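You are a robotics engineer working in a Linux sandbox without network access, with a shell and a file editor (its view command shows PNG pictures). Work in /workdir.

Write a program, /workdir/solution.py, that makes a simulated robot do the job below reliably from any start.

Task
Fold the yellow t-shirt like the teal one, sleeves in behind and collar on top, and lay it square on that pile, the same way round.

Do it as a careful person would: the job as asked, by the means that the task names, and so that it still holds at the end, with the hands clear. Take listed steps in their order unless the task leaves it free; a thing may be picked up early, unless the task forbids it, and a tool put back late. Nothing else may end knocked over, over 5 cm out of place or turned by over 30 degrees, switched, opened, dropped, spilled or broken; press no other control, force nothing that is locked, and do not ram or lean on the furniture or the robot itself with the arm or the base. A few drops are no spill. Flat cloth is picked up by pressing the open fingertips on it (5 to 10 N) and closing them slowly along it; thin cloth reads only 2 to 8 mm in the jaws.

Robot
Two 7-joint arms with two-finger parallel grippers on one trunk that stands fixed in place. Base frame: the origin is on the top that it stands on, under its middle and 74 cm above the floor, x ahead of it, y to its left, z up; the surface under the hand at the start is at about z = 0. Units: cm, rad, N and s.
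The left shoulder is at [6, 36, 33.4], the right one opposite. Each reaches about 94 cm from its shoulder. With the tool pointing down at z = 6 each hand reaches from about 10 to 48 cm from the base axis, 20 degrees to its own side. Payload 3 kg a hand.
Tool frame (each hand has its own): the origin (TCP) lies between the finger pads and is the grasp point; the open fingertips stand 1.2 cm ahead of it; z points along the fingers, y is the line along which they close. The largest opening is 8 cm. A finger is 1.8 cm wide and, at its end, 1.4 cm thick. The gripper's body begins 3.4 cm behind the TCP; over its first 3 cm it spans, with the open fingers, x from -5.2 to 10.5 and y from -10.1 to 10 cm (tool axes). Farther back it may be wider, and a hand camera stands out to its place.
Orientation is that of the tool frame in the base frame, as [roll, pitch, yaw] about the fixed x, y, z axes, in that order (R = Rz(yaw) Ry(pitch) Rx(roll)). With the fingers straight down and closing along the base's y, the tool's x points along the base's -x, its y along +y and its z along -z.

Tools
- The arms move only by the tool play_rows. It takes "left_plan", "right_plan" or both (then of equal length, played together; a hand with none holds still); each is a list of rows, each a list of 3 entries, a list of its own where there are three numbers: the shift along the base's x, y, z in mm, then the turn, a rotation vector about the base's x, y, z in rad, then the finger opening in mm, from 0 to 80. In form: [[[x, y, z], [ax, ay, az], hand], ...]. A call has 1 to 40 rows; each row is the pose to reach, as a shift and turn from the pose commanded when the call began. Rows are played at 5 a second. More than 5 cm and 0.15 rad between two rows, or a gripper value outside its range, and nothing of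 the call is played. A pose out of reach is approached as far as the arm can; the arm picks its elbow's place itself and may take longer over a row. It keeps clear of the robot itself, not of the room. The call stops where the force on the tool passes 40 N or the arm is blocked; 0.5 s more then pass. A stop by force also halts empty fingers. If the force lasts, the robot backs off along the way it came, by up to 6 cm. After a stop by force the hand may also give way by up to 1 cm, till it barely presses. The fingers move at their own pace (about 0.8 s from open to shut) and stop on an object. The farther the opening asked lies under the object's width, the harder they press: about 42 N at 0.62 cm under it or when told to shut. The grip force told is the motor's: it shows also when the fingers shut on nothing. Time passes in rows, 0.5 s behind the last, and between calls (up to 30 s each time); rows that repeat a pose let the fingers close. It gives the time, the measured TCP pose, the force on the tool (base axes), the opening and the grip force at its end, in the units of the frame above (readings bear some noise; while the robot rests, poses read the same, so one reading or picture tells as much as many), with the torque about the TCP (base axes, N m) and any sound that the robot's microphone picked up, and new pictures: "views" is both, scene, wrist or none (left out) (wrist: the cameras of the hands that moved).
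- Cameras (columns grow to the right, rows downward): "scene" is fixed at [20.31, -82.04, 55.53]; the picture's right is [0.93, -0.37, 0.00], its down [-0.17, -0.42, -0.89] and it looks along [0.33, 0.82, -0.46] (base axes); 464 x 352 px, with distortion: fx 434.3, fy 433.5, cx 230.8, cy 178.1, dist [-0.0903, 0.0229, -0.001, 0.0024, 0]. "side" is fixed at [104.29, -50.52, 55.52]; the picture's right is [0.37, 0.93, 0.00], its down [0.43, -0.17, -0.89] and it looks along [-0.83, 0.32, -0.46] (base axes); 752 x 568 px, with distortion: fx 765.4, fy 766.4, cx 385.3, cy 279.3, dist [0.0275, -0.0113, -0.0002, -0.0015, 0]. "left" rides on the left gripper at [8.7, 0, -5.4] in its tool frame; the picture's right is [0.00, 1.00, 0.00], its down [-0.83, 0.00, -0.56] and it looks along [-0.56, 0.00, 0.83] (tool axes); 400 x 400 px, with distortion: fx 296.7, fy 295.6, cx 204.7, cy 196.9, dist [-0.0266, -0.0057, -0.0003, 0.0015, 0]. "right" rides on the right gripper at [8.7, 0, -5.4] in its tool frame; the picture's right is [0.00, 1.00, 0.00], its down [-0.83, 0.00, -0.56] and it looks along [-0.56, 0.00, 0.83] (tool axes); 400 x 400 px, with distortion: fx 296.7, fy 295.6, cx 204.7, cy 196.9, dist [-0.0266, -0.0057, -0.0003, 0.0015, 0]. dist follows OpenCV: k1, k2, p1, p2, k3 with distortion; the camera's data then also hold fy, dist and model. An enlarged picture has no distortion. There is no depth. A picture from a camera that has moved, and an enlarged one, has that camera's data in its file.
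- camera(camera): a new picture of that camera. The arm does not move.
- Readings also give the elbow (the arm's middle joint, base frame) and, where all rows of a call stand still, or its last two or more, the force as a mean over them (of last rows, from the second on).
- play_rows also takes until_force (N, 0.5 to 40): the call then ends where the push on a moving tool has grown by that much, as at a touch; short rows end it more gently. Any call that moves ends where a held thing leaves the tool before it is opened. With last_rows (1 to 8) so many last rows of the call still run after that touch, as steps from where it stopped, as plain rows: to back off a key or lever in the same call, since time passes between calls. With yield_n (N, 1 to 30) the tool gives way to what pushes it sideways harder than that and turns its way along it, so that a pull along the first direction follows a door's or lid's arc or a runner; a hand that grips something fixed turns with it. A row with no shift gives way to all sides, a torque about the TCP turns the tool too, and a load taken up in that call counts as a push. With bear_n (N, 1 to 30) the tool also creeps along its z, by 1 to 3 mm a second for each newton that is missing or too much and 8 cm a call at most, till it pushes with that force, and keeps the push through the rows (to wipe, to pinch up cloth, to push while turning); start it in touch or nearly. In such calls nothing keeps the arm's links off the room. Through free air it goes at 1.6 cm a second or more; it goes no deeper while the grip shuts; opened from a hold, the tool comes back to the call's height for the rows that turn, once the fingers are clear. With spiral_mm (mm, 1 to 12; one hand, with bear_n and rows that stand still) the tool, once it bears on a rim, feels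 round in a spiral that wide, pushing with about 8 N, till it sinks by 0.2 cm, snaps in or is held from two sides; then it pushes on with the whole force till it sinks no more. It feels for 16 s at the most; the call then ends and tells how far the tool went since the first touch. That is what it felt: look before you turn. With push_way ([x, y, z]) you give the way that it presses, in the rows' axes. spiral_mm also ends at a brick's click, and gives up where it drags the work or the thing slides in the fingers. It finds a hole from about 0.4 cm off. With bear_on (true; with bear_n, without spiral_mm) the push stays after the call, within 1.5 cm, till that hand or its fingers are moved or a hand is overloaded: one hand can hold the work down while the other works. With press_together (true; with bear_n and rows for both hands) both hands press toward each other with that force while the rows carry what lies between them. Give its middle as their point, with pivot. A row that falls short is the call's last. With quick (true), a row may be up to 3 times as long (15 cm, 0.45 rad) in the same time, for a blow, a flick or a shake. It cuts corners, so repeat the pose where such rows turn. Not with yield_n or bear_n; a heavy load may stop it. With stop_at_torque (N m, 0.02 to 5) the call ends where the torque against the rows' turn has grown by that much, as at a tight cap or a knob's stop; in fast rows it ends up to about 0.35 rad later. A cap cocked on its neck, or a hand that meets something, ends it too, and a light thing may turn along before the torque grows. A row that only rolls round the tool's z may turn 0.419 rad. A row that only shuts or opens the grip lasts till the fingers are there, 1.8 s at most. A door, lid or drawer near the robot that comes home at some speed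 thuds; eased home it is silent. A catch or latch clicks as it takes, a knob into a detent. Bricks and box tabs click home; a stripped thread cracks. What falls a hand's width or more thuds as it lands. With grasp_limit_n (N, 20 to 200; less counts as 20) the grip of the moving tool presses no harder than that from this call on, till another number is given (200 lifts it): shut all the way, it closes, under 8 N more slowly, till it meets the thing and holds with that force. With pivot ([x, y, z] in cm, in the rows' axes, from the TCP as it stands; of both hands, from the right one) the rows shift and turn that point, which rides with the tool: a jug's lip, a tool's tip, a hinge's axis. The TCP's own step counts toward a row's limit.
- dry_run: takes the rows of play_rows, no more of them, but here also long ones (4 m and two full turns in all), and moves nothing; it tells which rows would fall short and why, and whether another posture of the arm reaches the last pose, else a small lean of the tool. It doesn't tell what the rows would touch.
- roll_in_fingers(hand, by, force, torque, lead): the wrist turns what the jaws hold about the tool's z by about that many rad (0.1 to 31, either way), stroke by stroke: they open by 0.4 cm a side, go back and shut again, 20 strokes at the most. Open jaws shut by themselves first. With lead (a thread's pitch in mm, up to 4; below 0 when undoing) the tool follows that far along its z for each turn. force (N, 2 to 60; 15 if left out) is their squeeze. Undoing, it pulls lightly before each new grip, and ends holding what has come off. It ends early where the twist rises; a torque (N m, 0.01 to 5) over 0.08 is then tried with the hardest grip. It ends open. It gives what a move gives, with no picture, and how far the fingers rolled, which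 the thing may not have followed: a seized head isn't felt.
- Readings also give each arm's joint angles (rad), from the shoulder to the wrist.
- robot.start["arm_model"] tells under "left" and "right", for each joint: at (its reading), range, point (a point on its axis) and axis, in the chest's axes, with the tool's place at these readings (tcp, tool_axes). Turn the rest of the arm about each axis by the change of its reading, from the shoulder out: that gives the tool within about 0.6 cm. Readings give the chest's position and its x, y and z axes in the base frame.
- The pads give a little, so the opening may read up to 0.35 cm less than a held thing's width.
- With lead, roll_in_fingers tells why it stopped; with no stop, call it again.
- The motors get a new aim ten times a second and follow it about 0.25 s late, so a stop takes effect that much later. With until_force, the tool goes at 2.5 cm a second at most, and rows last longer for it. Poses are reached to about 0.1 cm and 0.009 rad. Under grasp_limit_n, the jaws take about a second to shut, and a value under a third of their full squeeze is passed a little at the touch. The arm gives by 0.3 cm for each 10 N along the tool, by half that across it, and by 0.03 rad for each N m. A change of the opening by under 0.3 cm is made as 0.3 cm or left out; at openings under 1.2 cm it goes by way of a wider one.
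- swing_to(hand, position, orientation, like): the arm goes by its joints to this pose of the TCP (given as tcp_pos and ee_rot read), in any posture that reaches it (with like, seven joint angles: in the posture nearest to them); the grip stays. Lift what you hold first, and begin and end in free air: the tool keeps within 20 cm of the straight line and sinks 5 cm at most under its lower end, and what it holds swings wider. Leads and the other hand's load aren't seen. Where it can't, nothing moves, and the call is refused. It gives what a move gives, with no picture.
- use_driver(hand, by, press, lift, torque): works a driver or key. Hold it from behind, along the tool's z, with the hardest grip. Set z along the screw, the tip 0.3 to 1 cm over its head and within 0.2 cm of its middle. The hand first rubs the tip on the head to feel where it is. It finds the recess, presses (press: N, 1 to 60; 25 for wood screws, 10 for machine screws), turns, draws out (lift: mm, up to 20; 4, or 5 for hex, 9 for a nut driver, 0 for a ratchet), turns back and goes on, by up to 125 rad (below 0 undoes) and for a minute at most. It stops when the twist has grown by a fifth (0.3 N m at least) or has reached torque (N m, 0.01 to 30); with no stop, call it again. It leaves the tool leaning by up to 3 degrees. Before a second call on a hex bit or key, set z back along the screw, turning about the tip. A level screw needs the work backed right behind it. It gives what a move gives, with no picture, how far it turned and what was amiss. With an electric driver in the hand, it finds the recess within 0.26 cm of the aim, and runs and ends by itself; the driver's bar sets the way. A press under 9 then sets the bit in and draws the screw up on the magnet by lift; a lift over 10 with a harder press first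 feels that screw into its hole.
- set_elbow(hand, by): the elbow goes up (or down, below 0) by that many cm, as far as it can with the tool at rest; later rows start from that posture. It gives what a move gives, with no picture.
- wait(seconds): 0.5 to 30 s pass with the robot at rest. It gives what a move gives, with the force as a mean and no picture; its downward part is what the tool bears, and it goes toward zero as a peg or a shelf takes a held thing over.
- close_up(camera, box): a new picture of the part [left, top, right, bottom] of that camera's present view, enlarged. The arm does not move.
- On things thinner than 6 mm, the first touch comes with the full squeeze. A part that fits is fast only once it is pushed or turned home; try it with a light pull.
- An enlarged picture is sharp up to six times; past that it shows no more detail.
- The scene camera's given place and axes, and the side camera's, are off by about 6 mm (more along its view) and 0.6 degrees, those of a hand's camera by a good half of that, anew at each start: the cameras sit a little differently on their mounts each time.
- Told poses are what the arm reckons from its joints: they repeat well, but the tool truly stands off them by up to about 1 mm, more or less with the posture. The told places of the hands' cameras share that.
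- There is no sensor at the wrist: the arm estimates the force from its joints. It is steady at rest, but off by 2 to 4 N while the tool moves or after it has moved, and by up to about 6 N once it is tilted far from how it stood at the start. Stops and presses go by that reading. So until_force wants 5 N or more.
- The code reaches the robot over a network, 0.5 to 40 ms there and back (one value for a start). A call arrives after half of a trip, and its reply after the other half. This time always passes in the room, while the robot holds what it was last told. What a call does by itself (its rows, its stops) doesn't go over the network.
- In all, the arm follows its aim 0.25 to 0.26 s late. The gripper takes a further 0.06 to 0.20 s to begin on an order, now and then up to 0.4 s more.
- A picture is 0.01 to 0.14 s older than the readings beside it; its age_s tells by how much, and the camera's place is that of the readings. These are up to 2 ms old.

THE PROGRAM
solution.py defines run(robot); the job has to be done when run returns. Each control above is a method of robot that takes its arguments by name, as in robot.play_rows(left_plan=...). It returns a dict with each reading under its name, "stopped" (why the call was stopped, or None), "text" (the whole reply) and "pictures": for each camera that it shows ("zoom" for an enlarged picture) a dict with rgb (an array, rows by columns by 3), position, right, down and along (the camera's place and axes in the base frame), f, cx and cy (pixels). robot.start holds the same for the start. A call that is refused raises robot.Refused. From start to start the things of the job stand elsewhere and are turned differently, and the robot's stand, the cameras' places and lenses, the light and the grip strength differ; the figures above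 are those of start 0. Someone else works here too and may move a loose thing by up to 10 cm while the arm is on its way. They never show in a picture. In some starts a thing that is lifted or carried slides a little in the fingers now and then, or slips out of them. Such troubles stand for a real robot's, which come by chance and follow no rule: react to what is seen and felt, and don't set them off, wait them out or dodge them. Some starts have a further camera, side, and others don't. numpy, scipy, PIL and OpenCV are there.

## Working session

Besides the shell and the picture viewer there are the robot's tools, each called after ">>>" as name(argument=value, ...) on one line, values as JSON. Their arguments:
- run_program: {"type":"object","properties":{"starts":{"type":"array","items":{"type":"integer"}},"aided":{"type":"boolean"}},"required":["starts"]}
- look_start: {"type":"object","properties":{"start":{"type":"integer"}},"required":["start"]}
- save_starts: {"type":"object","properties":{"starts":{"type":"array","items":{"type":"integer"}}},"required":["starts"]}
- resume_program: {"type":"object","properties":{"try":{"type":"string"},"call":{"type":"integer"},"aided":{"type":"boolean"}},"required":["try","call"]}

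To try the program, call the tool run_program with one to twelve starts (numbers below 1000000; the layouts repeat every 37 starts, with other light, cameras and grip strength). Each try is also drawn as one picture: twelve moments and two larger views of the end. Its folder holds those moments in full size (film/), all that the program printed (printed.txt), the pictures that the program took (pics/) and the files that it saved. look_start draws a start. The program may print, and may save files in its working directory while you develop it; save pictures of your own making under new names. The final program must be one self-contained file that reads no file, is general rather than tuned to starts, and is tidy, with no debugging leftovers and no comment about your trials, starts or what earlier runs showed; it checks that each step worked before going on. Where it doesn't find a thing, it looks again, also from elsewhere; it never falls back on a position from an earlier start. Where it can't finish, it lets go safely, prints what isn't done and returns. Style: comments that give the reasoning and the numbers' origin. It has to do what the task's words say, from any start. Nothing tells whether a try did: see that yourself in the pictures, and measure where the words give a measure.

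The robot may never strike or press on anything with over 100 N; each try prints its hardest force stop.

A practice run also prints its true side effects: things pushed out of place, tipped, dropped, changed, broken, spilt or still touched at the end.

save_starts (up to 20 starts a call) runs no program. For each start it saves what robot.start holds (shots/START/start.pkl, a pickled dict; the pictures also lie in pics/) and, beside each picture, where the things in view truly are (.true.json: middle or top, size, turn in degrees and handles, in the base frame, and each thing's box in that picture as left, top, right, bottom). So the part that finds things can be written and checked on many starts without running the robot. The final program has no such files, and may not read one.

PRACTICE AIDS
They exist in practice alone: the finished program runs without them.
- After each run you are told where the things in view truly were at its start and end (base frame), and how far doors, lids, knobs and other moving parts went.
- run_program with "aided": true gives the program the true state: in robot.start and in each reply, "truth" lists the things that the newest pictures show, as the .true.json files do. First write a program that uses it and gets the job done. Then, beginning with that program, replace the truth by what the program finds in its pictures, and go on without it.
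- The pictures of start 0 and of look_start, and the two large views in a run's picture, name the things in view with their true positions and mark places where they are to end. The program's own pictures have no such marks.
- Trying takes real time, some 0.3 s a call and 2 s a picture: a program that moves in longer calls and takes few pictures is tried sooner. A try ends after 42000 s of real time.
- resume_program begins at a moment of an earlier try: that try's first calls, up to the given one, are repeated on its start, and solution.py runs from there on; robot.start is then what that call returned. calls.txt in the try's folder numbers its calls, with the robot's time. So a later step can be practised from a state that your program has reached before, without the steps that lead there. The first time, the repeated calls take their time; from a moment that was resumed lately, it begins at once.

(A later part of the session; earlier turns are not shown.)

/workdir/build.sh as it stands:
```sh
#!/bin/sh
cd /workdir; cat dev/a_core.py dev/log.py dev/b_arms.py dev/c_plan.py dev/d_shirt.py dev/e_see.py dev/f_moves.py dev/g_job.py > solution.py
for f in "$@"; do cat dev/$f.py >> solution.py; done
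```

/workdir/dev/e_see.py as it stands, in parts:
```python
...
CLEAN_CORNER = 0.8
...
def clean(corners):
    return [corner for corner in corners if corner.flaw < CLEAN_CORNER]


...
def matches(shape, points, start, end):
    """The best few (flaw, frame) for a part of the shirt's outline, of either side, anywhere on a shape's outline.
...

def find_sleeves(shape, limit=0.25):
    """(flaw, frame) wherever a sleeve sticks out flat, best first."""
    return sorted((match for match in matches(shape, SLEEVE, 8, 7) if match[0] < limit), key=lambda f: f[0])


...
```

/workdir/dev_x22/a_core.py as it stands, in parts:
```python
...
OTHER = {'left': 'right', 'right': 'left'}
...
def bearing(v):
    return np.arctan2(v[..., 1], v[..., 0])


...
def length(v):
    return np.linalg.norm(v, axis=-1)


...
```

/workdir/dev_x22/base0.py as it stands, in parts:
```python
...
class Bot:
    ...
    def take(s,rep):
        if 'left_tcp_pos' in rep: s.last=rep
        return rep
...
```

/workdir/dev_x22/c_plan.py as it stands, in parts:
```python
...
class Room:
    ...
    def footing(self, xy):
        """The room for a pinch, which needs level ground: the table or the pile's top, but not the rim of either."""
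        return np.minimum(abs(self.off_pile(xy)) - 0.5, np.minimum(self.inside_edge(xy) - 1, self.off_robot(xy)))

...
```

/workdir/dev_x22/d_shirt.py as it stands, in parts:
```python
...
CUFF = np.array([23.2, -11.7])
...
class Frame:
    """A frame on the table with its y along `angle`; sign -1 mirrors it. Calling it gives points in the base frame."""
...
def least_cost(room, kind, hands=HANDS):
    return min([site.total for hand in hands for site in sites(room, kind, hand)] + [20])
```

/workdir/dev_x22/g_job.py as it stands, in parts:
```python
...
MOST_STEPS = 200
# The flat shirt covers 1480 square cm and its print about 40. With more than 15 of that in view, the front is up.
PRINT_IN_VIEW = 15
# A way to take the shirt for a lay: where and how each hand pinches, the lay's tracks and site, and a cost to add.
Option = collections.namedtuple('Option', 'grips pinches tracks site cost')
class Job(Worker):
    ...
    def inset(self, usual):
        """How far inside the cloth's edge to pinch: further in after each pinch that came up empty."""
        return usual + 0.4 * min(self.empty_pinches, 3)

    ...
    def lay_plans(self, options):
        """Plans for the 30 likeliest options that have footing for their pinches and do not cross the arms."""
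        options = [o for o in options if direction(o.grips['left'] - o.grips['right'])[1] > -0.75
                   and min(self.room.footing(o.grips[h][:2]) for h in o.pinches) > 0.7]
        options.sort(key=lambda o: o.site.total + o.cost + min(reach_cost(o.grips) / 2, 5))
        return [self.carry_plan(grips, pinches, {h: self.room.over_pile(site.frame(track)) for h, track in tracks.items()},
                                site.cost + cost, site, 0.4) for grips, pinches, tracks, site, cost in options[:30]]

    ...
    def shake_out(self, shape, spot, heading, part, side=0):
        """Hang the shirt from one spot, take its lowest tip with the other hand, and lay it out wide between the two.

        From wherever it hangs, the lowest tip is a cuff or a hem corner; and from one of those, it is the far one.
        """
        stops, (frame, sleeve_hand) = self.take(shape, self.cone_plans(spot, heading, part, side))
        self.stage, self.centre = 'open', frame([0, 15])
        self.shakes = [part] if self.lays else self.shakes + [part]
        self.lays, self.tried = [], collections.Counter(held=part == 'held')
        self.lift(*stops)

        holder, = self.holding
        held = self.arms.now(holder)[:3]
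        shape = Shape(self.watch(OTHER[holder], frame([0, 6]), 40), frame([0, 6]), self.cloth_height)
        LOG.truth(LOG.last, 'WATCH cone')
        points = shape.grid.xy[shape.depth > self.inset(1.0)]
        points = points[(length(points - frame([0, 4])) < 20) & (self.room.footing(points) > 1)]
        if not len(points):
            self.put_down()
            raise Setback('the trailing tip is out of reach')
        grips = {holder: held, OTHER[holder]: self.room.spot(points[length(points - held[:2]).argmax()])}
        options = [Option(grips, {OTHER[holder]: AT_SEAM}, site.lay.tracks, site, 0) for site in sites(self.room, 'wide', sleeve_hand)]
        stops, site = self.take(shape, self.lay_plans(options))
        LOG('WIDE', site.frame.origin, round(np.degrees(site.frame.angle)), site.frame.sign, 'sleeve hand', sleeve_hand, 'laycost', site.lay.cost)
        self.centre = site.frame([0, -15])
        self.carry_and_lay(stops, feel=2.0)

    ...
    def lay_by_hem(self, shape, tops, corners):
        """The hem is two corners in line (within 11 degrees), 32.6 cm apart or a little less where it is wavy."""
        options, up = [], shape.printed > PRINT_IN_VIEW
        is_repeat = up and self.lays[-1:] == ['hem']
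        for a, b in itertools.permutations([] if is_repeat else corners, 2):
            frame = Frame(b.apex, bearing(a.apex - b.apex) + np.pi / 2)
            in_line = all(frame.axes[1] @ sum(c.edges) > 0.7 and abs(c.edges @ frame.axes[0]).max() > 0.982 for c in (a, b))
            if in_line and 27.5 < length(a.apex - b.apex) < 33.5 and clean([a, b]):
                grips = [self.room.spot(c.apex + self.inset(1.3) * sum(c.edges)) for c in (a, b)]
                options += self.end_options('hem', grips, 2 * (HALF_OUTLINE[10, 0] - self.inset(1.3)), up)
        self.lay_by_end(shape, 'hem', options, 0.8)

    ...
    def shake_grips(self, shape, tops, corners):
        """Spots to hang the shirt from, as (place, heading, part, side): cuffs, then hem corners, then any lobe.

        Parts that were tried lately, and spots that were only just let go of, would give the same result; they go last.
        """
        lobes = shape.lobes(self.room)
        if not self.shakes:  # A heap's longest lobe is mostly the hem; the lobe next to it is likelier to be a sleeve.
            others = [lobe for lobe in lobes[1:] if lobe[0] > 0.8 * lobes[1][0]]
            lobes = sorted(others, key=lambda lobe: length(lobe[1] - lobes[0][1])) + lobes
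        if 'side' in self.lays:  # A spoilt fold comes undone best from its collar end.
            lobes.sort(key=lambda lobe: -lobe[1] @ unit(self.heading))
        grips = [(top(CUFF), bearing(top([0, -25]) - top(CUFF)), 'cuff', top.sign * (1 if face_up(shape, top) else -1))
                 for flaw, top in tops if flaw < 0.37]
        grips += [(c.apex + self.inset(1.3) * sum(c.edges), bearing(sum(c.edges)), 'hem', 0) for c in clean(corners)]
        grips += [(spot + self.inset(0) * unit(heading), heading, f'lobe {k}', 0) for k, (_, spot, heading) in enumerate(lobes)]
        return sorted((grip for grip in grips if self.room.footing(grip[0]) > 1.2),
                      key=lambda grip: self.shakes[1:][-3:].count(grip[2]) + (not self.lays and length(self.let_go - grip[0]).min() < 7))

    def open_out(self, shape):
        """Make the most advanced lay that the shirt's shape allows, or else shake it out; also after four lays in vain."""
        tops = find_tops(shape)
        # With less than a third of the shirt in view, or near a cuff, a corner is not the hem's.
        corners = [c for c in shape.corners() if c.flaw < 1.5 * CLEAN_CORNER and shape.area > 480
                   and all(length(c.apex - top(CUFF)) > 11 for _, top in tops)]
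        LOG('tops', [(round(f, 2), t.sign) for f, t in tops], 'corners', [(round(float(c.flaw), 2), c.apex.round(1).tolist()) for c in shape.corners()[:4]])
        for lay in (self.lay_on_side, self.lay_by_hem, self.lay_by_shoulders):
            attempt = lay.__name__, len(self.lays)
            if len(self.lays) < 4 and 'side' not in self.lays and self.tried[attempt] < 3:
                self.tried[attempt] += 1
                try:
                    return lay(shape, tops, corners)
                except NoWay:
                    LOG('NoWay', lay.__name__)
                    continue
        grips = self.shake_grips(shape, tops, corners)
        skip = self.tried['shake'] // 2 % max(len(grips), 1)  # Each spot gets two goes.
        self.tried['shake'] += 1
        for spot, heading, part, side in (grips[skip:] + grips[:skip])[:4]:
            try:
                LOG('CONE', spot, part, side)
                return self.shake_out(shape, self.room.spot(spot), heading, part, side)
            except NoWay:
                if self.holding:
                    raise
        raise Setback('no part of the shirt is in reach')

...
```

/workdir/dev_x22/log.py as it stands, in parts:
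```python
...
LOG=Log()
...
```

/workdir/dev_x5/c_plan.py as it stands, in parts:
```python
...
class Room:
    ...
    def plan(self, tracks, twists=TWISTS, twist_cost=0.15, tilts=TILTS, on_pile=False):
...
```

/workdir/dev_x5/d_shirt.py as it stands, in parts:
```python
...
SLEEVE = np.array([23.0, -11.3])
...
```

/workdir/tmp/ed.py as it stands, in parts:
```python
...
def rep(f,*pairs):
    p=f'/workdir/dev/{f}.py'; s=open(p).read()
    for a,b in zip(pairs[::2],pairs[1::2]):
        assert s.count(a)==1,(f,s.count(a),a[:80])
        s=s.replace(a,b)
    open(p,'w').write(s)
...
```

```bash
cd /workdir; cat dev/f_moves.py
```

```text
# ---------------------------------------------------------------------------------------------------------------------
# Handling cloth
# ---------------------------------------------------------------------------------------------------------------------

# A pinch: the opening to start from (mm), the cloth's extra thickness, the least width that the jaws should read, and
# how much further into the cloth to try again. Each layer caught adds about 0.1 cm to the reading, so `least` tells
# whether all were caught. Loose layers, as at the hem, need a wider opening for the lower ones to buckle up.
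Pinch = collections.namedtuple('Pinch', 'opening thickness least further')
AT_SEAM = Pinch(30, 0, 0.14, 0.8)
AT_TIP = Pinch(28, 0.2, 0.14, 0.8)
AT_CORNER = Pinch(30, 0, 0.22, 0.6)
AT_OPEN_HEM = Pinch(42, 0, 0.32, 1.3)
AT_STRIP = Pinch(40, 0.15, 0.26, 0.3)
AT_PACKET = Pinch(42, 0.5, 0.28, 0.4)
# Readings in cm: empty jaws read under the first, and jaws that have not shut on cloth over the second.
EMPTY, JAMMED = 0.08, 1.5
# The whole teal shirt fits its outline better than this; one that is partly covered does not.
PILE_FLAW = 0.45


class Setback(Exception):
    """A step failed: let go, look again and go on from what is seen."""


class NoWay(Setback):
    """The arms cannot do a step; it has not been begun."""


class Lost(Exception):
    """The job cannot be finished."""


def at_speed(stops, speed):
    return [dict(stop, speed=speed) for stop in stops]


def spaced(stop, more):
    """The stop with the hands further apart."""
    return {h: shifted(stop[h], more / 2 * direction((stop[h] - stop[OTHER[h]])[:2])) for h in HANDS}


class Worker:
    """Looking, pinching, carrying and pushing, each with its check."""

    def __init__(self, robot):
        self.arms = Arms(robot)
        self.holding = set()
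        self.room = self.plan = None
        self.failed_plans = []
        self.gains = dict.fromkeys(HANDS, np.ones(3))
        self.empty_pinches = self.alarms = 0
        self.let_go = np.full((2, 2), np.inf)
        self.dice = np.random.default_rng(0)

    def move(self, *stops, **options):
        """A move that has to succeed. Its plan is blamed for a stop, unless the cloth merely left the fingers."""
        if not self.arms.move(*stops, **options):
            why = self.arms.reading['stopped'] or 'an arm fell short'
            if self.plan and 'left the' not in why:
                self.failed_plans.append(self.plan)
            raise Setback(why)
        self.check_hold()

    def check_hold(self):
        if any(self.arms.width(h) < EMPTY for h in self.holding):
            raise Setback('the cloth slipped out of the fingers')

    def swing(self, goal):
        """Swing the hands to their poses, parking one if it is in the other's way. Gives those that did not get there."""
        todo = list(goal)
        for _ in range(2):
            todo = [h for h in todo if not self.arms.swing(h, goal[h])]
        if todo and len(goal) == 2:
            first, second = todo[0], OTHER[todo[0]]
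            if any(self.arms.swing(second, p) for p in PARKED[second]):
                todo = [h for h in (first, second) if not self.arms.swing(h, goal[h])]
        return todo

    def picture(self, hand):
        return balanced(self.arms.picture(hand), self.gains[hand])

    def look(self, target):
        """A picture from each side, from 56 cm up: high enough for the whole shirt, with neither arm in the view."""
        for ahead, apart in ((15, 27), (22, 32), (12, 38)):
            eyes = {h: np.array([0.5 * target[0] + ahead, 0.6 * target[1] + apart * SIDE[h], 56]) for h in HANDS}
            if not self.swing({h: camera_pose(eyes[h], target) for h in HANDS}):
                break
        return [self.picture(h) for h in HANDS]

    def watch(self, hand, target, height):
        """One picture from as nearly overhead as this hand can get, with the other arm out of the line of sight."""
        offsets = np.vstack([[0, 0], *(r * unit(np.arange(6) * np.pi / 3) for r in (11, 22))])
        eyes = np.array([(*(target + offset), height) for offset in offsets for _ in range(5)])
        poses = np.array([camera_pose(eye, target, middle_yaw(hand, target) + 0.9 * (k % 5 - 2)) for k, eye in enumerate(eyes)])
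        spheres, cost = self.room.arm_cost(hand, poses)
        theirs = links(OTHER[hand], self.arms.now(OTHER[hand]))[0]
        seen = np.c_[target + np.vstack([[0, 0], 13 * unit(np.arange(6) * np.pi / 3)]), np.zeros(7)]
        sight = np.linspace(eyes[:, None], seen, 8).transpose(1, 0, 2, 3).reshape(len(eyes), -1, 1, 3)
        cost += worry(gaps(spheres, theirs) - 2) + 0.5 * worry((length(sight - theirs) - RADII).min((1, 2)) / 2)
        cost += 0.015 * length(eyes[:, :2] - target) + 0.03 * abs(poses[:, 3] - self.arms.now(hand)[3])
        if not any(self.arms.swing(hand, p) for p in poses[np.argsort(cost)[:8]]):
            raise NoWay('no way to a place to look from')
        return [self.picture(hand)]

    def first_clash(self, room, stops):
        """Like Arms.first_miss, for the grippers meeting each other, the table or the pile between the stops."""
        steps, ends = self.arms.steps(stops)
        poses = {h: np.array([step.get(h, self.arms.now(h)) for step in steps]) for h in HANDS}
        meet = gaps(*(links(h, poses[h])[0] for h in HANDS), first=FLANGE + 1) < 0
        for hands, bad in [(HANDS, meet)] + [([h], room.headroom(poses[h]) < 0) for h in steps[0]]:
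            if bad[2:].any():  # The first two rows only leave where the hands already are.
                LOG('   clash', hands, 'stop', int(np.searchsorted(ends, 2 + bad[2:].argmax())))
                return hands, int(np.searchsorted(ends, 2 + bad[2:].argmax()))
        return None

    def ready_poses(self, plan, variety):
        """Where to swing the free hands before a plan: well above their pinches, and clear of each other.

        The posture that an arm comes down in depends on where it starts, so `variety` adds chance for new attempts.
        """
        offsets = np.vstack([[0, 0], *(r * unit(np.arange(6) * np.pi / 3) for r in (4, 8))])
        poses, spheres, costs = {}, {}, {}
        for h, first in plan.stops[0].items():
            above = [shifted(backed(first, up), offset) for up in (17, 24) for offset in offsets]
            poses[h] = np.array([self.arms.now(h)] if h in self.holding else above if h in plan.pinching else [first])
            spheres[h], cost = self.room.arm_cost(h, poses[h])
            costs[h] = (cost + worry(links(h, poses[h])[1] - 23) + worry(length(poses[h][:, :2]) - 16)
                        + 0.03 * length(poses[h][:, :3] - first[:3]) + variety * self.dice.random(len(cost)))
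        total = costs['left'][:, None] + costs['right'] + worry((gaps(spheres['left'][:, None], spheres['right']) - 3) / 2)
        return {h: poses[h][k] for h, k in zip(HANDS, np.unravel_index(total.argmin(), total.shape)) if h not in self.holding}

    def approach(self, plans):
        """Find the best plan that the arms can play from end to end, and bring them near its start.

        Gives the plan, a stop 9 cm above its pinches, and its stops. Each miss makes the poses round it dearer in all
        plans, so the search moves on to other leans, twists and places.
        """
        for failed, plan, hand in itertools.product(self.failed_plans[-3:], plans, HANDS):
            plan.shun(hand, [stop[hand] for stop in failed.stops], itertools.repeat(0.6))
        swings = 0
        for attempt in range(60):
            plan = self.plan = min(plans, key=lambda p: p.cost)
            ready, miss = self.ready_poses(plan, 0.15 * swings), None
            to_go = [self.arms.now(h) - p for h, p in ready.items()]
            if attempt % 12 == 11 or any(length(d[:3]) > 13 or abs(d[3]) > 1.1 for d in to_go):
                swings += 1
                if swings > 8:
                    break
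                refused = self.swing(ready)
                miss = refused and (refused, 0)
            stops = [{h: stop[h] for h in plan.moving} for stop in plan.stops]
            hover = {h: backed(p, 9, 55) if h in plan.pinching else p for h, p in stops[0].items()}
            miss = miss or self.first_clash(plan.room, [hover, *stops]) or self.arms.first_miss([hover, *stops])
            if not miss:
                LOG('plan cost', plan.cost, 'extra', plan.extra, 'tries', attempt, 'swings', swings)
                return plan, hover, stops
            for hand, other_plan in itertools.product(miss[0], plans):
                other_plan.shun(hand, [plan.stops[max(miss[1] - back, 0)][hand] for back in (1, 2)], (0.8, 0.25))
        raise NoWay('the arms have no way for the next step')

    def pinch(self, poses, pinches):
        """Come down to just above the cloth, press on it with 8 N (the task says 5 to 10) and shut along it."""
        low = {h: changed(p, p[2] + 0.12 + pinches[h].thickness + 0.5 * length(p[4:6]), pinches[h].opening)
               for h, p in poses.items()}  # A leaning finger touches earlier, with its edge.
        shut = {h: changed(p, grip=0) for h, p in low.items()}
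        self.move({h: backed(p, 2.0) for h, p in low.items()}, dict(low, speed=6))
        self.arms.move(low, low, shut, shut, bear_n=8, push_way=[0, 0, -1])

    def check_unmoved(self, shape, spots):
        """From just above the pinches, see whether someone has moved the shirt since it was measured.

        The limit rises with each alarm in a row, so that a heap that only looks different from here cannot stall the job.
        """
        pics = self.arms.reading['pictures']
        change = max(shape.change(balanced(pics[h], self.gains[h]), spot) for h, spot in spots.items())
        self.alarms = self.alarms + 1 if change > 0.15 * (1 + self.alarms) else 0
        if self.alarms:
            raise Setback('the shirt has been moved')

    def take(self, shape, plans):
        """Pinch the cloth as the best playable plan has it. Gives that plan's further stops and its note."""
        if not plans:
            raise NoWay('no place to take the cloth to')
        plan, hover, stops = self.approach(plans)
        if plan.pinching:
            self.move(dict(hover, speed=13), views='wrist')
            self.check_unmoved(shape, {h: stops[0][h][:2] for h in plan.pinching})
            self.pinch({h: stops[0][h] for h in plan.pinching}, plan.pinching)
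            for _ in range(2):
                thin = {h: pinch for h, pinch in plan.pinching.items() if not pinch.least <= self.arms.width(h) < JAMMED}
                if not thin:
                    break
                LOG('REPINCH', list(thin), [self.arms.width(h) for h in thin])
                # Rise before opening, or the fingers would push the cloth apart. Taking the press off can read as a
                # stop, so the move gets a second go.
                clear = [{h: backed(self.arms.now(h), 0.8) for h in thin},
                         {h: backed(self.arms.now(h), 2.5, thin[h].opening) for h in thin}]
                if not self.arms.move(*clear):
                    self.move(*clear)
                if len(plan.moving) == 2:
                    for stop, h in itertools.product(stops, thin):
                        stop[h] = shifted(stop[h], thin[h].further * direction((stop[OTHER[h]] - stop[h])[:2]))
                self.pinch({h: stops[0][h] for h in thin}, thin)
            self.holding |= set(plan.pinching)
            caught = all(AT_SEAM.least <= self.arms.width(h) < JAMMED for h in plan.pinching)
            self.empty_pinches = 0 if caught else self.empty_pinches + 1
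            if not caught:
                raise Setback('a pinch caught nothing')
        return stops[1:], plan.note

    def lift(self, *stops):
        """Go straight up out of the press, then through the stops. A stop right at the start is only the press ending."""
        clear = {h: shifted(self.arms.now(h), (0, 0, 1.2)) for h in self.holding}
        try:
            self.move(clear, *stops)
        except Setback:
            self.check_hold()
            if any(length((self.arms.now(h) - p)[:3]) > 2 for h, p in clear.items()):
                raise
            LOG('LIFT again')
            self.move(clear, *stops)

    def release(self, hands, onward=None):
        """Open only a little, so as not to plough the cloth, sweep `onward` if given, and draw back along the fingers."""
        self.holding -= set(hands)
        if hands:
            self.arms.move({h: changed(self.arms.now(h), grip=20 if onward else 32) for h in hands})
            if onward:
                self.arms.move(dict({h: changed(onward[h], grip=32) for h in hands}, speed=8))
            self.arms.move({h: backed(self.arms.now(h), 4) for h in hands},
                           {h: backed(self.arms.now(h), 12, 80) for h in hands})

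    def carry_and_lay(self, stops, feel=0.0, speeds=(23, 22, 11), sweep=False):
        """Play the stops of carried(), with `speeds` for the carry, the lay and its end, and let go.

        Where the length of the held edge is unsure, the hands draw apart by up to `feel` more, till it pulls with 6 N
        (just above the force reading's error), and then keep that spacing.
        """
        if feel:
            self.lift(*at_speed(stops[:4], speeds[0]))
            self.arms.move(dict(spaced(stops[4], feel), speed=2.5), until_force=6)
            self.check_hold()
            lacking = (length((stops[4]['left'] - stops[4]['right'])[:2]) + feel
                       - length((self.arms.now('left') - self.arms.now('right'))[:2]))
            LOG('stretch lacking', lacking)
            stops = [spaced(stop, -max(lacking, 0)) for stop in stops]
        else:
            self.lift(*at_speed([*stops[:3], stops[4]], speeds[0]))
        onward = stops.pop() if sweep else None
        self.move(*at_speed(stops[5:-1], speeds[1]), *at_speed(stops[-1:], speeds[2]))
        self.let_go = np.array([stops[-1][h][:2] for h in HANDS])
        self.release(HANDS, onward)

    def see_pile(self, pics, near):
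        """Update the pile's place if the pictures show all of it. A push cannot turn it by a quarter, only by a little."""
        flaw, pile = find_pile(pics, near.origin)
        LOG('   pile', flaw, pile and (near.local(pile.origin).round(1).tolist(), round(np.degrees(wrap(pile.angle - near.angle)), 1)))
        if flaw < PILE_FLAW:
            self.room.pile = Frame(pile.origin, near.angle + wrap(4 * (pile.angle - near.angle)) / 4)
        return flaw < PILE_FLAW

    def follow_pile(self, pics):
        """Pictures aimed at the shirt see the pile aslant, so if it seems to have moved, it is measured from above."""
        known = self.room.pile
        flaw, pile = find_pile(pics, known.origin)
        if flaw < PILE_FLAW and length(pile.origin - known.origin) > 2:
            LOG('PILE MOVED?', flaw, known.local(pile.origin))
            self.see_pile(self.watch_pile(pile.origin), known)

    def watch_pile(self, target):
        hand = min(HANDS, key=lambda h: length(target - BASE[h]))
        self.swing({OTHER[hand]: PARKED[OTHER[hand]][0]})
        return self.watch(hand, target, 46)

    def push_pile(self, goal, loaded):
        """Slide the pile slowly to a goal, and reckon its place from where the hand got to, until it is seen again."""
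        plan, hover, stops = self.approach(push_plans(self.room, goal, loaded))
        hand, = hover
        beside, touch, *_, end = (stop[hand] for stop in stops)
        LOG('PUSH', hand, self.room.pile.local(goal.origin), 'lean', length(touch[4:6]), 'yaw', wrap(touch[3] - goal.angle), 'at', self.room.pile.local(touch[:2]))
        self.move(hover, {hand: backed(beside, 4)}, {hand: beside, 'speed': 8}, {hand: touch, 'speed': 6})
        self.arms.move({hand: end, 'speed': 9})
        now = self.arms.now(hand)
        self.room.pile = Frame(goal.origin + (now - end)[:2], goal.angle)
        clear = shifted(now, 0.6 * (beside - touch)[:2])
        self.move({hand: clear}, {hand: backed(clear, 12, 80)})

    def move_bare_pile(self, goal):
        """Push the pile, if need be, and measure it, till it is near enough to the goal."""
        for _ in range(3):
            before = self.room.pile.origin
            if length(before - goal.origin) > NEAR_ENOUGH:
                self.push_pile(goal, loaded=False)
            expected = self.room.pile
            if not self.see_pile(self.watch_pile(expected.origin), expected):
                self.see_pile(self.look((before + expected.origin) / 2), expected)
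            LOG.truth(LOG.last, 'PUSHED')
            if length(self.room.pile.origin - goal.origin) <= NEAR_ENOUGH:
                return
```

```bash
cd /workdir; cat tmp/t146.py; ./build.sh x17 air; timeout 500 python tmp/t146.py 2>&1 | tail -40
```

```text
import sys,pickle
sys.path.insert(0,'/workdir/tmp')
from t140 import *
R={(r['d'],r['num']):r for k in (0,1) for r in pickle.load(open(f'/workdir/tmp/hp{k}.pkl','rb'))}
for d in sorted(glob.glob('/workdir/runs/03[0-3]_start*')):
    for s in states(d):
        r=R.get((d[9:],s['num']))
        if not r or s['next'] in ('SIDE',): continue
        for p in r['pairs']:
            now=27.5<p['d']<33.5 and p['line']>0.982 and min(p['fl'])<0.8 and max(p['fl'])<1.2
            if now and s['next']=='hem' and max(p['err'])<3: continue
            if p['line']>0.93 and min(p['fl'])<0.9: print(d[-3:],s['num'],(s['prev']+'>'+s['next']).ljust(20),'area',round(r['area']),'print',round(r['printed']),'d %.1f line %.3f'%(p['d'],p['line']),np.round(p['fl'],2),'err',np.round(p['err'],1),'NOW' if now else '','TRUE' if max(p['err'])<3.5 else '')
272 160 Clobe>hem            area 953 print 0 d 26.7 line 0.987 [0.33 0.73] err [ 0.8 26.3]  
272 160 Clobe>hem            area 953 print 0 d 32.8 line 0.943 [1.34 0.37] err [32.7  0.8]  
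272 179 hem>shoulders        area 1361 print 39 d 30.6 line 1.000 [0.32 0.32] err [0.5 1. ] NOW TRUE
272 179 hem>shoulders        area 1361 print 39 d 34.9 line 0.964 [0.32 0.68] err [ 1.  35.7]  
272 196 shoulders>end        area 1332 print 38 d 31.7 line 1.000 [0.29 0.21] err [0.6 0.6] NOW TRUE
280 142 hem>hem              area 1373 print 0 d 33.2 line 0.979 [0.45 0.79] err [ 3.  30.4]  
280 142 hem>hem              area 1373 print 0 d 31.1 line 1.000 [0.47 0.45] err [1.5 3. ] NOW TRUE
282 053 Clobe>Chem           area 1011 print 0 d 32.4 line 0.999 [0.37 0.37] err [0.4 0.1] NOW TRUE
282 213 Clobe>Chem           area 950 print 24 d 33.8 line 0.958 [0.4  0.94] err [ 1.6 32.5]  
282 213 Clobe>Chem           area 950 print 24 d 27.8 line 0.999 [0.52 0.4 ] err [1.3 1.6] NOW TRUE
282 213 Clobe>Chem           area 950 print 24 d 24.5 line 0.998 [0.94 0.82] err [32.5 44.2]  
293 276 Ccuff>end            area 1117 print 0 d 33.7 line 0.954 [0.38 1.26] err [ 0.6 34.3]  
293 276 Ccuff>end            area 1117 print 0 d 32.0 line 0.999 [0.39 0.38] err [0.6 0.6] NOW TRUE
293 276 Ccuff>end            area 1117 print 0 d 32.4 line 0.933 [1.37 0.39] err [32.8  0.6]  
309 051 Clobe>hem            area 1059 print 19 d 32.6 line 0.966 [0.4 1.6] err [ 0.4 32.9]  
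337 066 Chem>hem             area 1049 print 0 d 33.3 line 0.965 [1.47 0.28] err [33.6  0.3]  
344 055 shoulders>hem        area 1264 print 35 d 33.4 line 0.994 [1.42 0.3 ] err [33.2  0.3]  
346 051 Clobe>hem            area 1049 print 0 d 32.5 line 0.954 [1.37 0.37] err [32.8  0.6]  
351 346 Clobe>Ccuff          area 1026 print 0 d 25.5 line 0.999 [0.42 1.02] err [0.6 3.4]  TRUE
351 404 shoulders!>end       area 692 print 0 d 28.0 line 1.000 [0.69 1.22] err [0.9 2. ]  TRUE
351 404 shoulders!>end       area 692 print 0 d 34.0 line 0.962 [0.72 0.69] err [33.2  0.9]  
354 459 Clobe>end            area 863 print 1 d 28.3 line 0.998 [0.81 0.34] err [1.7 1.9] NOW TRUE
354 459 Clobe>end            area 863 print 1 d 21.5 line 0.998 [0.96 0.58] err [33.2 42.3]  
355 077 hem>Chem             area 1257 print 36 d 29.6 line 0.999 [0.39 0.7 ] err [0.5 0.8] NOW TRUE
355 077 hem>Chem             area 1257 print 36 d 33.8 line 0.951 [0.75 0.39] err [34.2  0.5]  
355 125 shoulders!>Chem      area 864 print 0 d 33.1 line 0.961 [1.27 0.63] err [ 0.8 11.5]  
355 171 shoulders>Chem       area 1154 print 38 d 29.1 line 0.999 [0.86 1.53] err [36.5 37.4]  
355 171 shoulders>Chem       area 1154 print 38 d 28.5 line 0.992 [1.1  0.27] err [0.8 1. ] NOW TRUE
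369 054 shoulders>Chem       area 1202 print 40 d 29.5 line 0.990 [1.02 0.24] err [1.3 1.8] NOW TRUE
372 076 Clobe!>hem           area 978 print 0 d 27.5 line 0.978 [0.3  1.07] err [0.5 1. ]  TRUE
378 088 hem>Chem             area 1294 print 39 d 29.4 line 0.999 [0.26 0.26] err [1.  0.8] NOW TRUE
378 117 Chem!>Clobe          area 1284 print 39 d 27.4 line 1.000 [0.45 0.33] err [1.  0.3]  TRUE
378 144 Clobe>hem            area 1042 print 0 d 27.1 line 0.972 [1.02 0.35] err [26.9  1.5]  
394 036 Clobe>Clobe          area 778 print 33 d 21.4 line 0.951 [0.52 1.02] err [13.7  8.4]  
394 065 Clobe>hem            area 961 print 0 d 25.9 line 0.992 [0.33 1.01] err [ 0.3 26.1]  
401 037 Clobe>hem            area 1039 print 0 d 31.0 line 0.948 [1.48 0.32] err [31.5  0.7]  
401 140 shoulders>Chem       area 1170 print 38 d 25.8 line 1.000 [0.31 0.37] err [0.2 2.5]  TRUE
401 166 Chem>Chem            area 856 print 0 d 34.2 line 0.994 [1.56 0.49] err [1.7 2.1]  TRUE
401 192 Chem>hem             area 654 print 2 d 33.4 line 0.999 [0.55 1.23] err [1.2 1.2]  TRUE
404 051 Clobe>hem            area 1075 print 26 d 33.2 line 0.964 [0.29 1.23] err [ 0.4 33.6]  
```

```bash
cd /workdir; cat dev/c_plan.py; grep -n "CUFF\b" dev/d_shirt.py | head
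```

```text
# ---------------------------------------------------------------------------------------------------------------------
# Planning for two arms
#
# dry_run has the last word on a path but is too slow to search with. A model of the arms as chains of spheres rates
# thousands of choices at once, and dry_run checks the best.
# ---------------------------------------------------------------------------------------------------------------------

# The spheres' radii, in the order of links(): column (3), shoulder housing, upper arm (3), forearm (4), wrist housing,
# flange (2), gripper body (3), camera, fingers.
RADII = np.array([9, 8, 8, 7.5, 7, 6.5, 6.5, 6, 6, 7, 7, 5, 6, 5, 4, 5.3, 4, 3, 2.5], np.float32)
SHOULDER_JOINT, ELBOW, WRIST, FLANGE = 2, 6, 10, 12
# The arm picks its own elbow, which shifts the wrist, so that gets 1.5 cm more towards the other arm.
GIRTHS = RADII + 1.5 * np.isin(np.arange(len(RADII)), (WRIST - 1, WRIST, FLANGE)).astype(np.float32)
# The lower face of the gripper's body and the open fingertips in tool axes, from the robot's data.
BODY = np.array([(x, y, -3.4) for x in (-3.2, 3.2) for y in (-10, -5, 0, 5, 10)] + [(10.5, 0, -4)])
FINGERTIPS = np.array([(0, y, 1.2) for y in (-3.3, 0, 3.3)])
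# Cloth leaves freedom in how a hand is held: a twist off the nominal yaw, kept through a whole step, and a lean at each
# stop, as (along the yaw, away from the shoulder). A pinch leans only along the yaw, so that both fingertips touch.
TWISTS = (0, -0.5, 0.5, -1.0, 1.0, -1.57, 1.57)
PINCH_LEANS = ((0, 0), (0.12, 0), (0.22, 0), (0.32, 0), (0.42, 0), (-0.15, 0), (-0.3, 0), (-0.42, 0), (-0.55, 0))
AIR_LEANS = ((0, 0), (0, 0.3), (0, 0.55), (0, -0.3), (0, -0.55), (-0.3, 0), (0.25, 0), (0.42, 0), (0.25, -0.3))
# An idle hand waits high up on its own side, at one of three bearings.
PARKED = {h: np.array([pose(BASE[h] + 32 * unit(SIDE[h] * out), 42, SIDE[h] * (out - 0.8), grip=80)
                       for out in (0.3, 0.9, 1.4)]) for h in HANDS}
# The pile of folded shirts measures 18.9 x 22.9 x 4.2 cm.
PILE_HALF = np.array([9.45, 11.45])
PILE_TOP = 4.2


def tool_axes(p):
    return attitude(p.reshape(-1, 7)).as_matrix().reshape(*p.shape[:-1], 3, 3)


def links(hand, p):
    """The spheres' centres for poses with the elbow up, and the span from shoulder to wrist.

    The lengths are those between the joints of arm_model: shoulder height 33.4, upper arm 32.66, forearm 39.28,
    wrist to the last axis 8.8, and from there to the TCP 20.7.
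    """
    x, y, z = np.moveaxis(tool_axes(p), -1, 0)
    tcp, shoulder = p[..., :3], np.append(BASE[hand], 33.4)
    flange = tcp - 20.7 * z
    out = direction((flange - shoulder) * [1, 1, 0])
    wrist = flange - 8.8 * direction(out - z * (out * z).sum(-1, keepdims=True))
    span, way = length(wrist - shoulder)[..., None], direction(wrist - shoulder)
    along = (32.66 ** 2 - 39.28 ** 2 + span ** 2) / (2 * span)
    up = [0, 0, 1] * (way * out).sum(-1, keepdims=True) - out * way[..., 2:]
    elbow = shoulder + along * way + np.sqrt((32.66 ** 2 - along ** 2).clip(0)) * direction(up)
    leftward = np.cross([0, 0, 1], out)
    spheres = ([shoulder * [1, 1, t] + 0 * tcp for t in (0.25, 0.6, 1)] + [shoulder - 6.5 * SIDE[hand] * leftward]
               + [shoulder + t * (elbow - shoulder) for t in (0.33, 0.67, 1)]
               + [elbow + t * (wrist - elbow) for t in (0.25, 0.5, 0.75, 1)] + [wrist + 7.5 * leftward]
               + [flange, flange + 8 * z] + [tcp - 7 * z + t * y for t in (-6.5, 0, 6.5)] + [tcp - 6 * z + 8 * x, tcp - z])
    return np.stack(spheres, -2).astype(np.float32), span[..., 0]


def posture(hand, p):
    """Rough joint angles for a pose. The elbow's 8.25 cm offset bends the two links by 0.255 and 0.212 rad."""
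    shoulder, elbow, wrist = links(hand, p)[0][[SHOULDER_JOINT, ELBOW, WRIST]]
    out = bearing(wrist - shoulder)
    upper, fore = (np.arctan2(link[:2] @ unit(out), link[2]) for link in (elbow - shoulder, wrist - elbow))
    joints = [-SIDE[hand] * out, upper - 0.255, 0, fore - upper + 0.467, 0,
              np.pi - 0.212 - fore - p[4:6] @ unit(out), SIDE[hand] * (p[3] - out)]
    return [float(q) for q in joints]


def gaps(a, b, first=0):
    """The least gap between two arms' spheres, counting from the sphere `first` out to the fingers."""
    apart = length(a[..., first:, None, :] - b[..., None, first:, :])
    return (apart - GIRTHS[first:, None] - GIRTHS[first:]).min((-1, -2))


def worry(margin):
    """A margin in cm as a cost: 1 with none, 0.1 with 3 cm, and rising steeply where it is negative."""
    return np.exp(-np.maximum(margin, -8) / 1.2)


def off_box(frame, half, xy):
    """The distance from a rectangle, negative inside it."""
    beyond = abs(frame.local(xy[..., :2])) - half
    return length(beyond.clip(0)) + beyond.max(-1).clip(max=0)


class Room:
    """The table, the robot's feet and the pile, with the places that have been worked out for this pile."""

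    def __init__(self, ways, edges, pile):
        self.ways, self.edges, self.pile = ways, edges, pile
        self.docks, self.sites, self.pile_for_sites = [], {}, pile

    def with_pile(self, pile):
        return Room(self.ways, self.edges, pile)

    def inside_edge(self, xy):
        return (self.edges - xy @ self.ways.T).min(-1)

    def off_pile(self, xy):
        return off_box(self.pile, PILE_HALF, xy)

    def off_robot(self, xy):
        """The distance from the foot of the middle post (radius 5.5) and of the two arms (9)."""
        return np.minimum.reduce([length(xy) - 5.5] + [length(xy - BASE[h]) - 9 for h in HANDS])

    def free(self, xy):
        return np.minimum.reduce([self.inside_edge(xy), self.off_pile(xy), self.off_robot(xy)])

    def footing(self, xy):
        """The room for a pinch, which needs level ground: the table or the pile's top, but not the rim of either."""
        return np.minimum(abs(self.off_pile(xy)) - 0.5, np.minimum(self.inside_edge(xy) - 1, self.off_robot(xy)))

    def height(self, xy):
        """The ground under cloth, which slopes down from the pile's rim over about 2 cm."""
        return PILE_TOP * np.clip(0.75 - self.off_pile(xy) / 2, 0, 1)

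    def spot(self, xy):
        """The TCP with the fingertips, 1.2 cm ahead of it, on cloth 0.3 cm thick."""
        return np.append(xy, 1.5 + PILE_TOP * (self.off_pile(xy) < 0))

    def over_pile(self, track):
        """The track with its low points raised where they come within 5 cm of the pile."""
        lift = PILE_TOP * np.clip(2.5 - self.off_pile(track) / 2, 0, 1) * (track[:, 2] < 12)
        return track + np.outer(lift, [0, 0, 1])

    def headroom(self, poses):
        """How far the gripper's body stays off the table and the pile, and its fingertips off the pile's side."""
        axes = np.swapaxes(tool_axes(poses), -1, -2)
        body, tips = (poses[..., None, :3] + points @ axes for points in (BODY, FINGERTIPS))
        return np.minimum.reduce([body[..., 2].min(-1) - 0.5,
                                  np.maximum(body[..., 2] - PILE_TOP, self.off_pile(body) - 0.5).min(-1),
                                  np.maximum(tips[..., 2] - PILE_TOP + 1.5, self.off_pile(tips) - 0.8).min(-1)])

    def arm_cost(self, hand, poses):
        """The spheres of poses, and their cost for one arm on its own."""
        spheres, span = links(hand, poses)
        from_column = length(spheres[..., FLANGE:, None, :] - spheres[..., None, :3, :]) - RADII[FLANGE:, None] - RADII[:3]
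        margins = [1.5 * (span - 22), 1.5 * (71.4 - span),  # The elbow fully bent, and straight.
                   10 * (2.86 - abs(poses[..., 3] - middle_yaw(hand, poses))),  # The last joint's range.
                   (length(spheres[..., :2]) - RADII).min(-1) - 1.5,  # The middle post.
                   from_column.min((-1, -2)) + 0.5,
                   length(spheres[..., FLANGE, :] - np.append(BASE[OTHER[hand]], 33.4)) - 18,  # The other shoulder.
                   3 * self.headroom(poses)]
        return spheres, worry(np.array(margins)).sum(0)


def choices(hand, track, twists, first_leans, leans):
    """All poses for a track of (x, y, z, yaw), indexed by stop, twist and lean."""
    yaw = np.unwrap(track[:, 3])[:, None] + twists
    yaw -= 2 * np.pi * np.rint((yaw - middle_yaw(hand, track)[:, None]).mean(0) / (2 * np.pi))
    leans = np.array([first_leans] + [leans] * (len(track) - 1))[:, None]
    poses = np.zeros((*yaw.shape, leans.shape[2], 7))
    poses[..., :track.shape[1]] = track[:, None, None]
    poses[..., 3] = yaw[..., None]
    poses[..., 4:6] += unit(poses[..., 3]) * leans[..., :1] + direction(poses[..., :2] - BASE[hand]) * leans[..., 1:]
    # The fingertips, 1.2 cm ahead of the TCP, stay on the track; a forward lean may take them a little into the cloth.
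    poses[..., :2] += 1.2 * (unit(poses[..., 3]) * leans[..., :1].clip(0) - poses[..., 4:6])
    return poses


class Plan:
    """The best twists and leans for the hands' tracks, as `stops` and their `cost`. A hand without a track is parked.

    `pinching` names the hands that begin with a pinch, `cost` is a cost to add, and `note` rides along for the caller.
    """

    def __init__(self, room, tracks, pinching=HANDS, cost=0.0, note=None, twists=TWISTS[:5], twist_cost=0.15, leans=None):
        self.room, self.moving, self.pinching, self.extra, self.note = room, list(tracks), pinching, cost, note
        self.poses, self.costs, spheres = {}, {}, {}
        for h in HANDS:
            if h in tracks:
                air = leans or AIR_LEANS
                self.poses[h] = choices(h, np.asarray(tracks[h], float), twists,
                                        leans or (PINCH_LEANS if h in pinching else air), air)
                liking = twist_cost * np.abs(twists)[:, None] + 0.2 * length(self.poses[h][..., 4:6])
            else:
                self.poses[h], liking = PARKED[h][None, :, None], 0.02 * np.arange(3)[:, None]
            spheres[h], cost = room.arm_cost(h, self.poses[h])
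            if h in tracks and h in pinching:  # A pinch must also be open to approach, and holds best when upright.
                above = self.poses[h][0].copy()
                above[..., :3] -= 12 * tool_axes(above)[..., 2]
                cost[0] = np.maximum(cost[0], room.arm_cost(h, above)[1]) + 0.8 * length(above[..., 4:6])
            self.costs[h] = cost + liking
        # The cost of the arms meeting, for each stop and each pair of choices; a matrix product keeps it quick.
        a, b = (spheres[h].reshape(len(spheres[h]), -1, 3) for h in HANDS)
        apart = np.sqrt(abs((a * a).sum(-1)[:, :, None] + (b * b).sum(-1)[:, None] - 2 * a @ b.transpose(0, 2, 1)))
        apart = apart.reshape(-1, *spheres['left'].shape[1:4], *spheres['right'].shape[1:4])
        self.meeting = worry(((apart - GIRTHS[:, None, None, None]).min(3) - GIRTHS).min(-1))
        self.choose()

    def choose(self):
        """Pick the pair of twists by their mean and their worst stop, then the best leans stop by stop."""
        total = self.meeting + self.costs['left'][..., None, None] + self.costs['right'][:, None, None]
        each = total.min((2, 4))
        overall = (each.mean(0) + each.max(0)) / 2
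        twists = np.unravel_index(overall.argmin(), overall.shape)
        self.cost, self.stops = self.extra + overall.min(), []
        for k, table in enumerate(total[:, twists[0], :, twists[1]]):
            leans = np.unravel_index(table.argmin(), table.shape)
            self.stops.append({h: self.poses[h][k % len(self.poses[h]), twist, lean]
                               for h, twist, lean in zip(HANDS, twists, leans)})

    def shun(self, hand, poses, weights):
        """Make the poses round some that the arm cannot take dearer (one twist or lean step wide), and choose again."""
        for p, weight in zip(poses, weights):
            d = self.poses[hand] - p
            nearness = np.exp(-(length(d[..., :3]) / 3.5) ** 2 - (d[..., 3] / 0.5) ** 2 - (length(d[..., 4:6]) / 0.2) ** 2)
            self.costs[hand] += weight * nearness
        self.choose()


def reach_cost(points):
    """A much cheaper rating than Plan, from the two hands' places alone, to thin out a search."""
    cost = 0
    for hand in HANDS:
        xy, z, other = points[hand][..., :2], points[hand][..., 2], points[OTHER[hand]][..., :2]
        radius, way = length(xy - BASE[hand]), direction(xy - BASE[hand])
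        farthest = 11 + np.sqrt(72 ** 2 - (z - 12.7) ** 2)  # The straight arm, with the wrist's offset and a slight lean.
        cost = (cost + worry(radius - 20) + worry(farthest - radius)
                + worry(length(xy) - 14) + worry(length(xy - BASE[OTHER[hand]]) - 19))
        for thing, gap in ((other, 8), (np.zeros(2), 8)):  # The arm must pass the other hand and the post on its own side.
            aside = -SIDE[hand] * (way[..., 0] * (thing - xy)[..., 1] - way[..., 1] * (thing - xy)[..., 0])
            passed = ((thing - xy) * way).sum(-1) < 0
            cost = cost + worry(np.where(passed, aside, length(thing - xy)) / 2 - gap / 2).clip(max=8)
    return cost
19:CUFF = np.array([23.2, -11.7])
309:    far = np.array([CUFF, HEM_CORNER, SHOULDER]) * [-1, 1]
```

```bash
cd /workdir; cp -r dev tmp/dev_x22b; cat > tmp/e1.py <<'EOF'
import sys; sys.path.insert(0,'/workdir/tmp')
from ed import *
rep('e_see','''def find_sleeves(shape, limit=0.25):
    """(flaw, frame) wherever a sleeve sticks out flat, best first."""
    return sorted((match for match in matches(shape, SLEEVE, 8, 7) if match[0] < limit), key=lambda f: f[0])
''','''def find_sleeves(shape):
    """Frames wherever a sleeve sticks out flat, best first. So short a part has to fit closely to be told from a lobe."""
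    return [frame for flaw, frame in sorted(matches(shape, SLEEVE, 8, 7), key=lambda f: f[0]) if flaw < 0.225]
''')
rep('g_job','''        grips = {holder: held, OTHER[holder]: self.room.spot(points[length(points - held[:2]).argmax()])}
''','''        # A cuff that trails within 4 cm of the farthest tip is the better hold: it draws the sleeve and shoulder out flat.
        cuffs = np.reshape([sleeve(CUFF) for sleeve in find_sleeves(shape)], (-1, 1, 2))
        worth = length(points - held[:2]) + 4 * (length(points - cuffs) < 1).any(0)
        LOG('  trailing cuffs', cuffs.ravel(), 'picked', points[worth.argmax()], 'farthest', points[length(points - held[:2]).argmax()])
        grips = {holder: held, OTHER[holder]: self.room.spot(points[worth.argmax()])}
''',
'''        stops, site = self.take(shape, self.lay_plans(options))
        self.stage, self.berth,''','''        # An awkward fold is likely to be spoilt, so it waits till laying the shirt by an end has not made it easier.
        limit = least_cost(self.room, 'side') + 6 + 3 * len(self.lays[1:])
        plans = self.lay_plans(options)
        LOG('  limit side', limit, min([plan.cost for plan in plans] + [99])) if plans else None
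        stops, site = self.take(shape, [plan for plan in plans if plan.cost < limit])
        self.stage, self.berth,''',
'''        """The hem is two corners in line (within 11 degrees), 32.6 cm apart or a little less where it is wavy."""
        options, up = [], shape.printed > PRINT_IN_VIEW
        is_repeat = up and self.lays[-1:] == ['hem']
        for a, b in itertools.permutations([] if is_repeat else corners, 2):
            frame = Frame(b.apex, bearing(a.apex - b.apex) + np.pi / 2)
            in_line = all(frame.axes[1] @ sum(c.edges) > 0.7 and abs(c.edges @ frame.axes[0]).max() > 0.982 for c in (a, b))
            if in_line and 27.5 < length(a.apex - b.apex) < 33.5 and clean([a, b]):
''','''        """The hem is two corners 32.6 cm apart, or less where it is wavy, and in line within 11 degrees.

        If it is bunched by over 5 cm, it has to be in line within 4.5 degrees to be told from a side of the shirt.
        """
        options, up = [], shape.printed > PRINT_IN_VIEW
        in_vain = up and self.lays[-2:] == ['hem', 'hem']
        for a, b in itertools.permutations([] if in_vain else corners, 2):
            frame, span = Frame(b.apex, bearing(a.apex - b.apex) + np.pi / 2), length(a.apex - b.apex)
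            least = np.cos(np.radians(11 if span > 27.5 else 4.5))
            in_line = all(frame.axes[1] @ sum(c.edges) > 0.7 and abs(c.edges @ frame.axes[0]).max() > least for c in (a, b))
            if in_line and 25 < span < 33.5 and clean([a, b]):
''',
'''        Parts that were tried lately, and spots that were only just let go of, would give the same result; they go last.
''','''        Spots that were only just let go of would give the same result, and so would parts that were tried lately; they go
        last. A cuff, which opens the shirt most often, gets two goes before that.
''',
'''        grips += [(c.apex + self.inset(1.3) * sum(c.edges), bearing(sum(c.edges)), 'hem', 0) for c in clean(corners)]
''','''        grips += [(sleeve(CUFF), bearing(sleeve([0, -25]) - sleeve(CUFF)), 'cuff', 0)
                  for sleeve in (find_sleeves(shape) if shape.area > PART_OPEN else [])
                  if all(length(sleeve(CUFF) - grip[0]) > 5 for grip in grips)]
        grips += [(c.apex + self.inset(1.3) * sum(c.edges), bearing(sum(c.edges)), 'hem', 0) for c in clean(corners)]
''',
'''        return sorted((grip for grip in grips if self.room.footing(grip[0]) > 1.2),
                      key=lambda grip: self.shakes[1:][-3:].count(grip[2]) + (not self.lays and length(self.let_go - grip[0]).min() < 7))
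''','''
        def staleness(grip):
            spot, _, part, _ = grip
            just_held = not self.lays and length(self.let_go - spot).min() < 7
            return 2 * just_held + self.shakes[1:][-3:].count(part) + (part != 'cuff')

        return sorted((grip for grip in grips if self.room.footing(grip[0]) > 1.2), key=staleness)
''',
'''        # With less than a third of the shirt in view, or near a cuff, a corner is not the hem's.
        corners = [c for c in shape.corners() if c.flaw < 1.5 * CLEAN_CORNER and shape.area > 480
''','''        # In a heap, or near a cuff, a corner is not the hem's.
        corners = [c for c in shape.corners() if c.flaw < 1.5 * CLEAN_CORNER and shape.area > PART_OPEN
''',
'''        for lay in (self.lay_on_side, self.lay_by_hem, self.lay_by_shoulders):
''','''        ends = [self.lay_by_hem, self.lay_by_shoulders]
        if self.lays[-1:] == ['hem'] and shape.printed > PRINT_IN_VIEW:  # That lay worked, so the other end is at fault.
            ends.reverse()
        for lay in (self.lay_on_side, *ends):
''',
'''# The flat shirt covers 1480 square cm and its print about 40. With more than 15 of that in view, the front is up.
PRINT_IN_VIEW = 15
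''','''# The flat shirt covers 1480 square cm; with under a third of that it is a heap. Its print covers about 40, and with more
# than 15 of those in view, the front is up.
PART_OPEN, PRINT_IN_VIEW = 480, 15
''')
EOF
python tmp/e1.py; sed -n 1,60p dev/d_shirt.py; grep -n "def least_cost" -A14 dev/d_shirt.py; grep -n "def sites" -A50 dev/d_shirt.py
```

```text
# ---------------------------------------------------------------------------------------------------------------------
# The shirt, the tracks that lay it, and where on the table to do so
#
# The shirt's frame has its origin at the top of the collar, y pointing out of the neck and x towards one sleeve.
# ---------------------------------------------------------------------------------------------------------------------

# One half of the shirt's outline as it lies flat: collar, shoulder, cuff, armpit, hem.
HALF_OUTLINE = np.array([(0, -1.3), (3, -1.1), (4.3, -0.7), (5.15, -0.15), (6.3, -1), (13.8, -4), (19.5, -7.2),
                         (25.1, -11.4), (19.9, -19.1), (16.3, -18), (16.3, -43), (0, -43)])
# The fold line's x at the hem and at the shoulder. Twice 8.9, with the roll of the folds, is the pile's width; the
# strip tapers by 1 cm a side so that its hem end stays hidden when it is folded in half.
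FOLDS = (7.9, 8.9)
# Places to pinch, about a finger's width inside the edge. Cloth bends 1.2 to 1.4 cm beside the fingers, so the pinches
# for a fold stand that far beyond its line.
SHOULDER = np.array([FOLDS[1] + 1.2, -3.8])
HEM_FOLD = np.array([FOLDS[0] + 1.4, -41.6])
CUFF = np.array([23.2, -11.7])
HEM_CORNER = np.array([15.0, -41.7])
PACKET_GRIP = np.array([FOLDS[1] - 0.8, -20])
CHORD = SHOULDER[1] - HEM_FOLD[1]
# A pinch gathers some cloth, so the hands draw apart by this much to keep an edge, or a folded edge, taut.
STRETCH = 0.7
SPREAD = 0.6
# A twisted hand also twists the cloth's edge. That does little harm in opening, but it stays in a fold.
FOLD_TWIST_COST = 0.9
CARRY_TWIST_COST = 1.1
# The half fold and the landing decide how neat the result is, so their costs count double.
CARE = 2
# A pile this near to where it is wanted is not worth a push.
NEAR_ENOUGH = 5.5


def fold_line(y):
    return np.interp(y, (-43, -4), FOLDS)


class Frame:
    """A frame on the table with its y along `angle`; sign -1 mirrors it. Calling it gives points in the base frame."""

    def __init__(self, origin, angle, sign=1):
        self.origin, self.angle, self.sign = np.asarray(origin, float), angle, sign
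        self.axes = np.array([sign * unit(angle - np.pi / 2), unit(angle)])

    def __call__(self, points):
        points = np.array(points, float)
        points[..., :2] = self.origin + points[..., :2] @ self.axes
        return points

    def local(self, xy):
        return (xy - self.origin) @ self.axes.T


def patch(xs, ys):
    return np.array([(x, y) for x in xs for y in ys], float)


def mirrored(half):
    return np.vstack([half, half[::-1] * [-1, 1]])
396:def least_cost(room, kind, hands=HANDS):
397-    return min([site.total for hand in hands for site in sites(room, kind, hand)] + [20])
381:def sites(room, kind, hand):
382-    """Sites for a kind of lay, best first, out of every 2 cm and 10 degrees. They are kept till the pile has moved."""
383-    if length(room.pile.origin - room.pile_for_sites.origin) > 4:
384-        room.sites, room.pile_for_sites = {}, room.pile
385-    if (kind, hand) not in room.sites:
386-        lays = dict(cone=cone_lays(hand), wide=wide_lays(hand, room), side=side_lays(hand, room)).get(kind, end_lays(hand, room, kind))
387-        spots = patch(np.arange(8, 66, 2.0), np.arange(-44, 45, 2.0))  # All that both hands can reach.
388-        spots = spots[room.free(spots) > 1]
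389-        found = [site for lay in lays for degrees in range(0, 360, 10) for site in rough_sites(room, lay, np.radians(degrees), spots)]
390-        found = sorted(found, key=lambda site: site.total)[:dict(cone=10, side=50).get(kind, 20)]
391-        room.sites[kind, hand] = sorted((rated_site(room, site) for site in found), key=lambda site: site.total)
392-        LOG('sites', kind, hand, [round(float(s.total), 1) for s in room.sites[kind, hand][:3]])
393-    return room.sites[kind, hand]
394-
395-
396-def least_cost(room, kind, hands=HANDS):
397-    return min([site.total for hand in hands for site in sites(room, kind, hand)] + [20])
```

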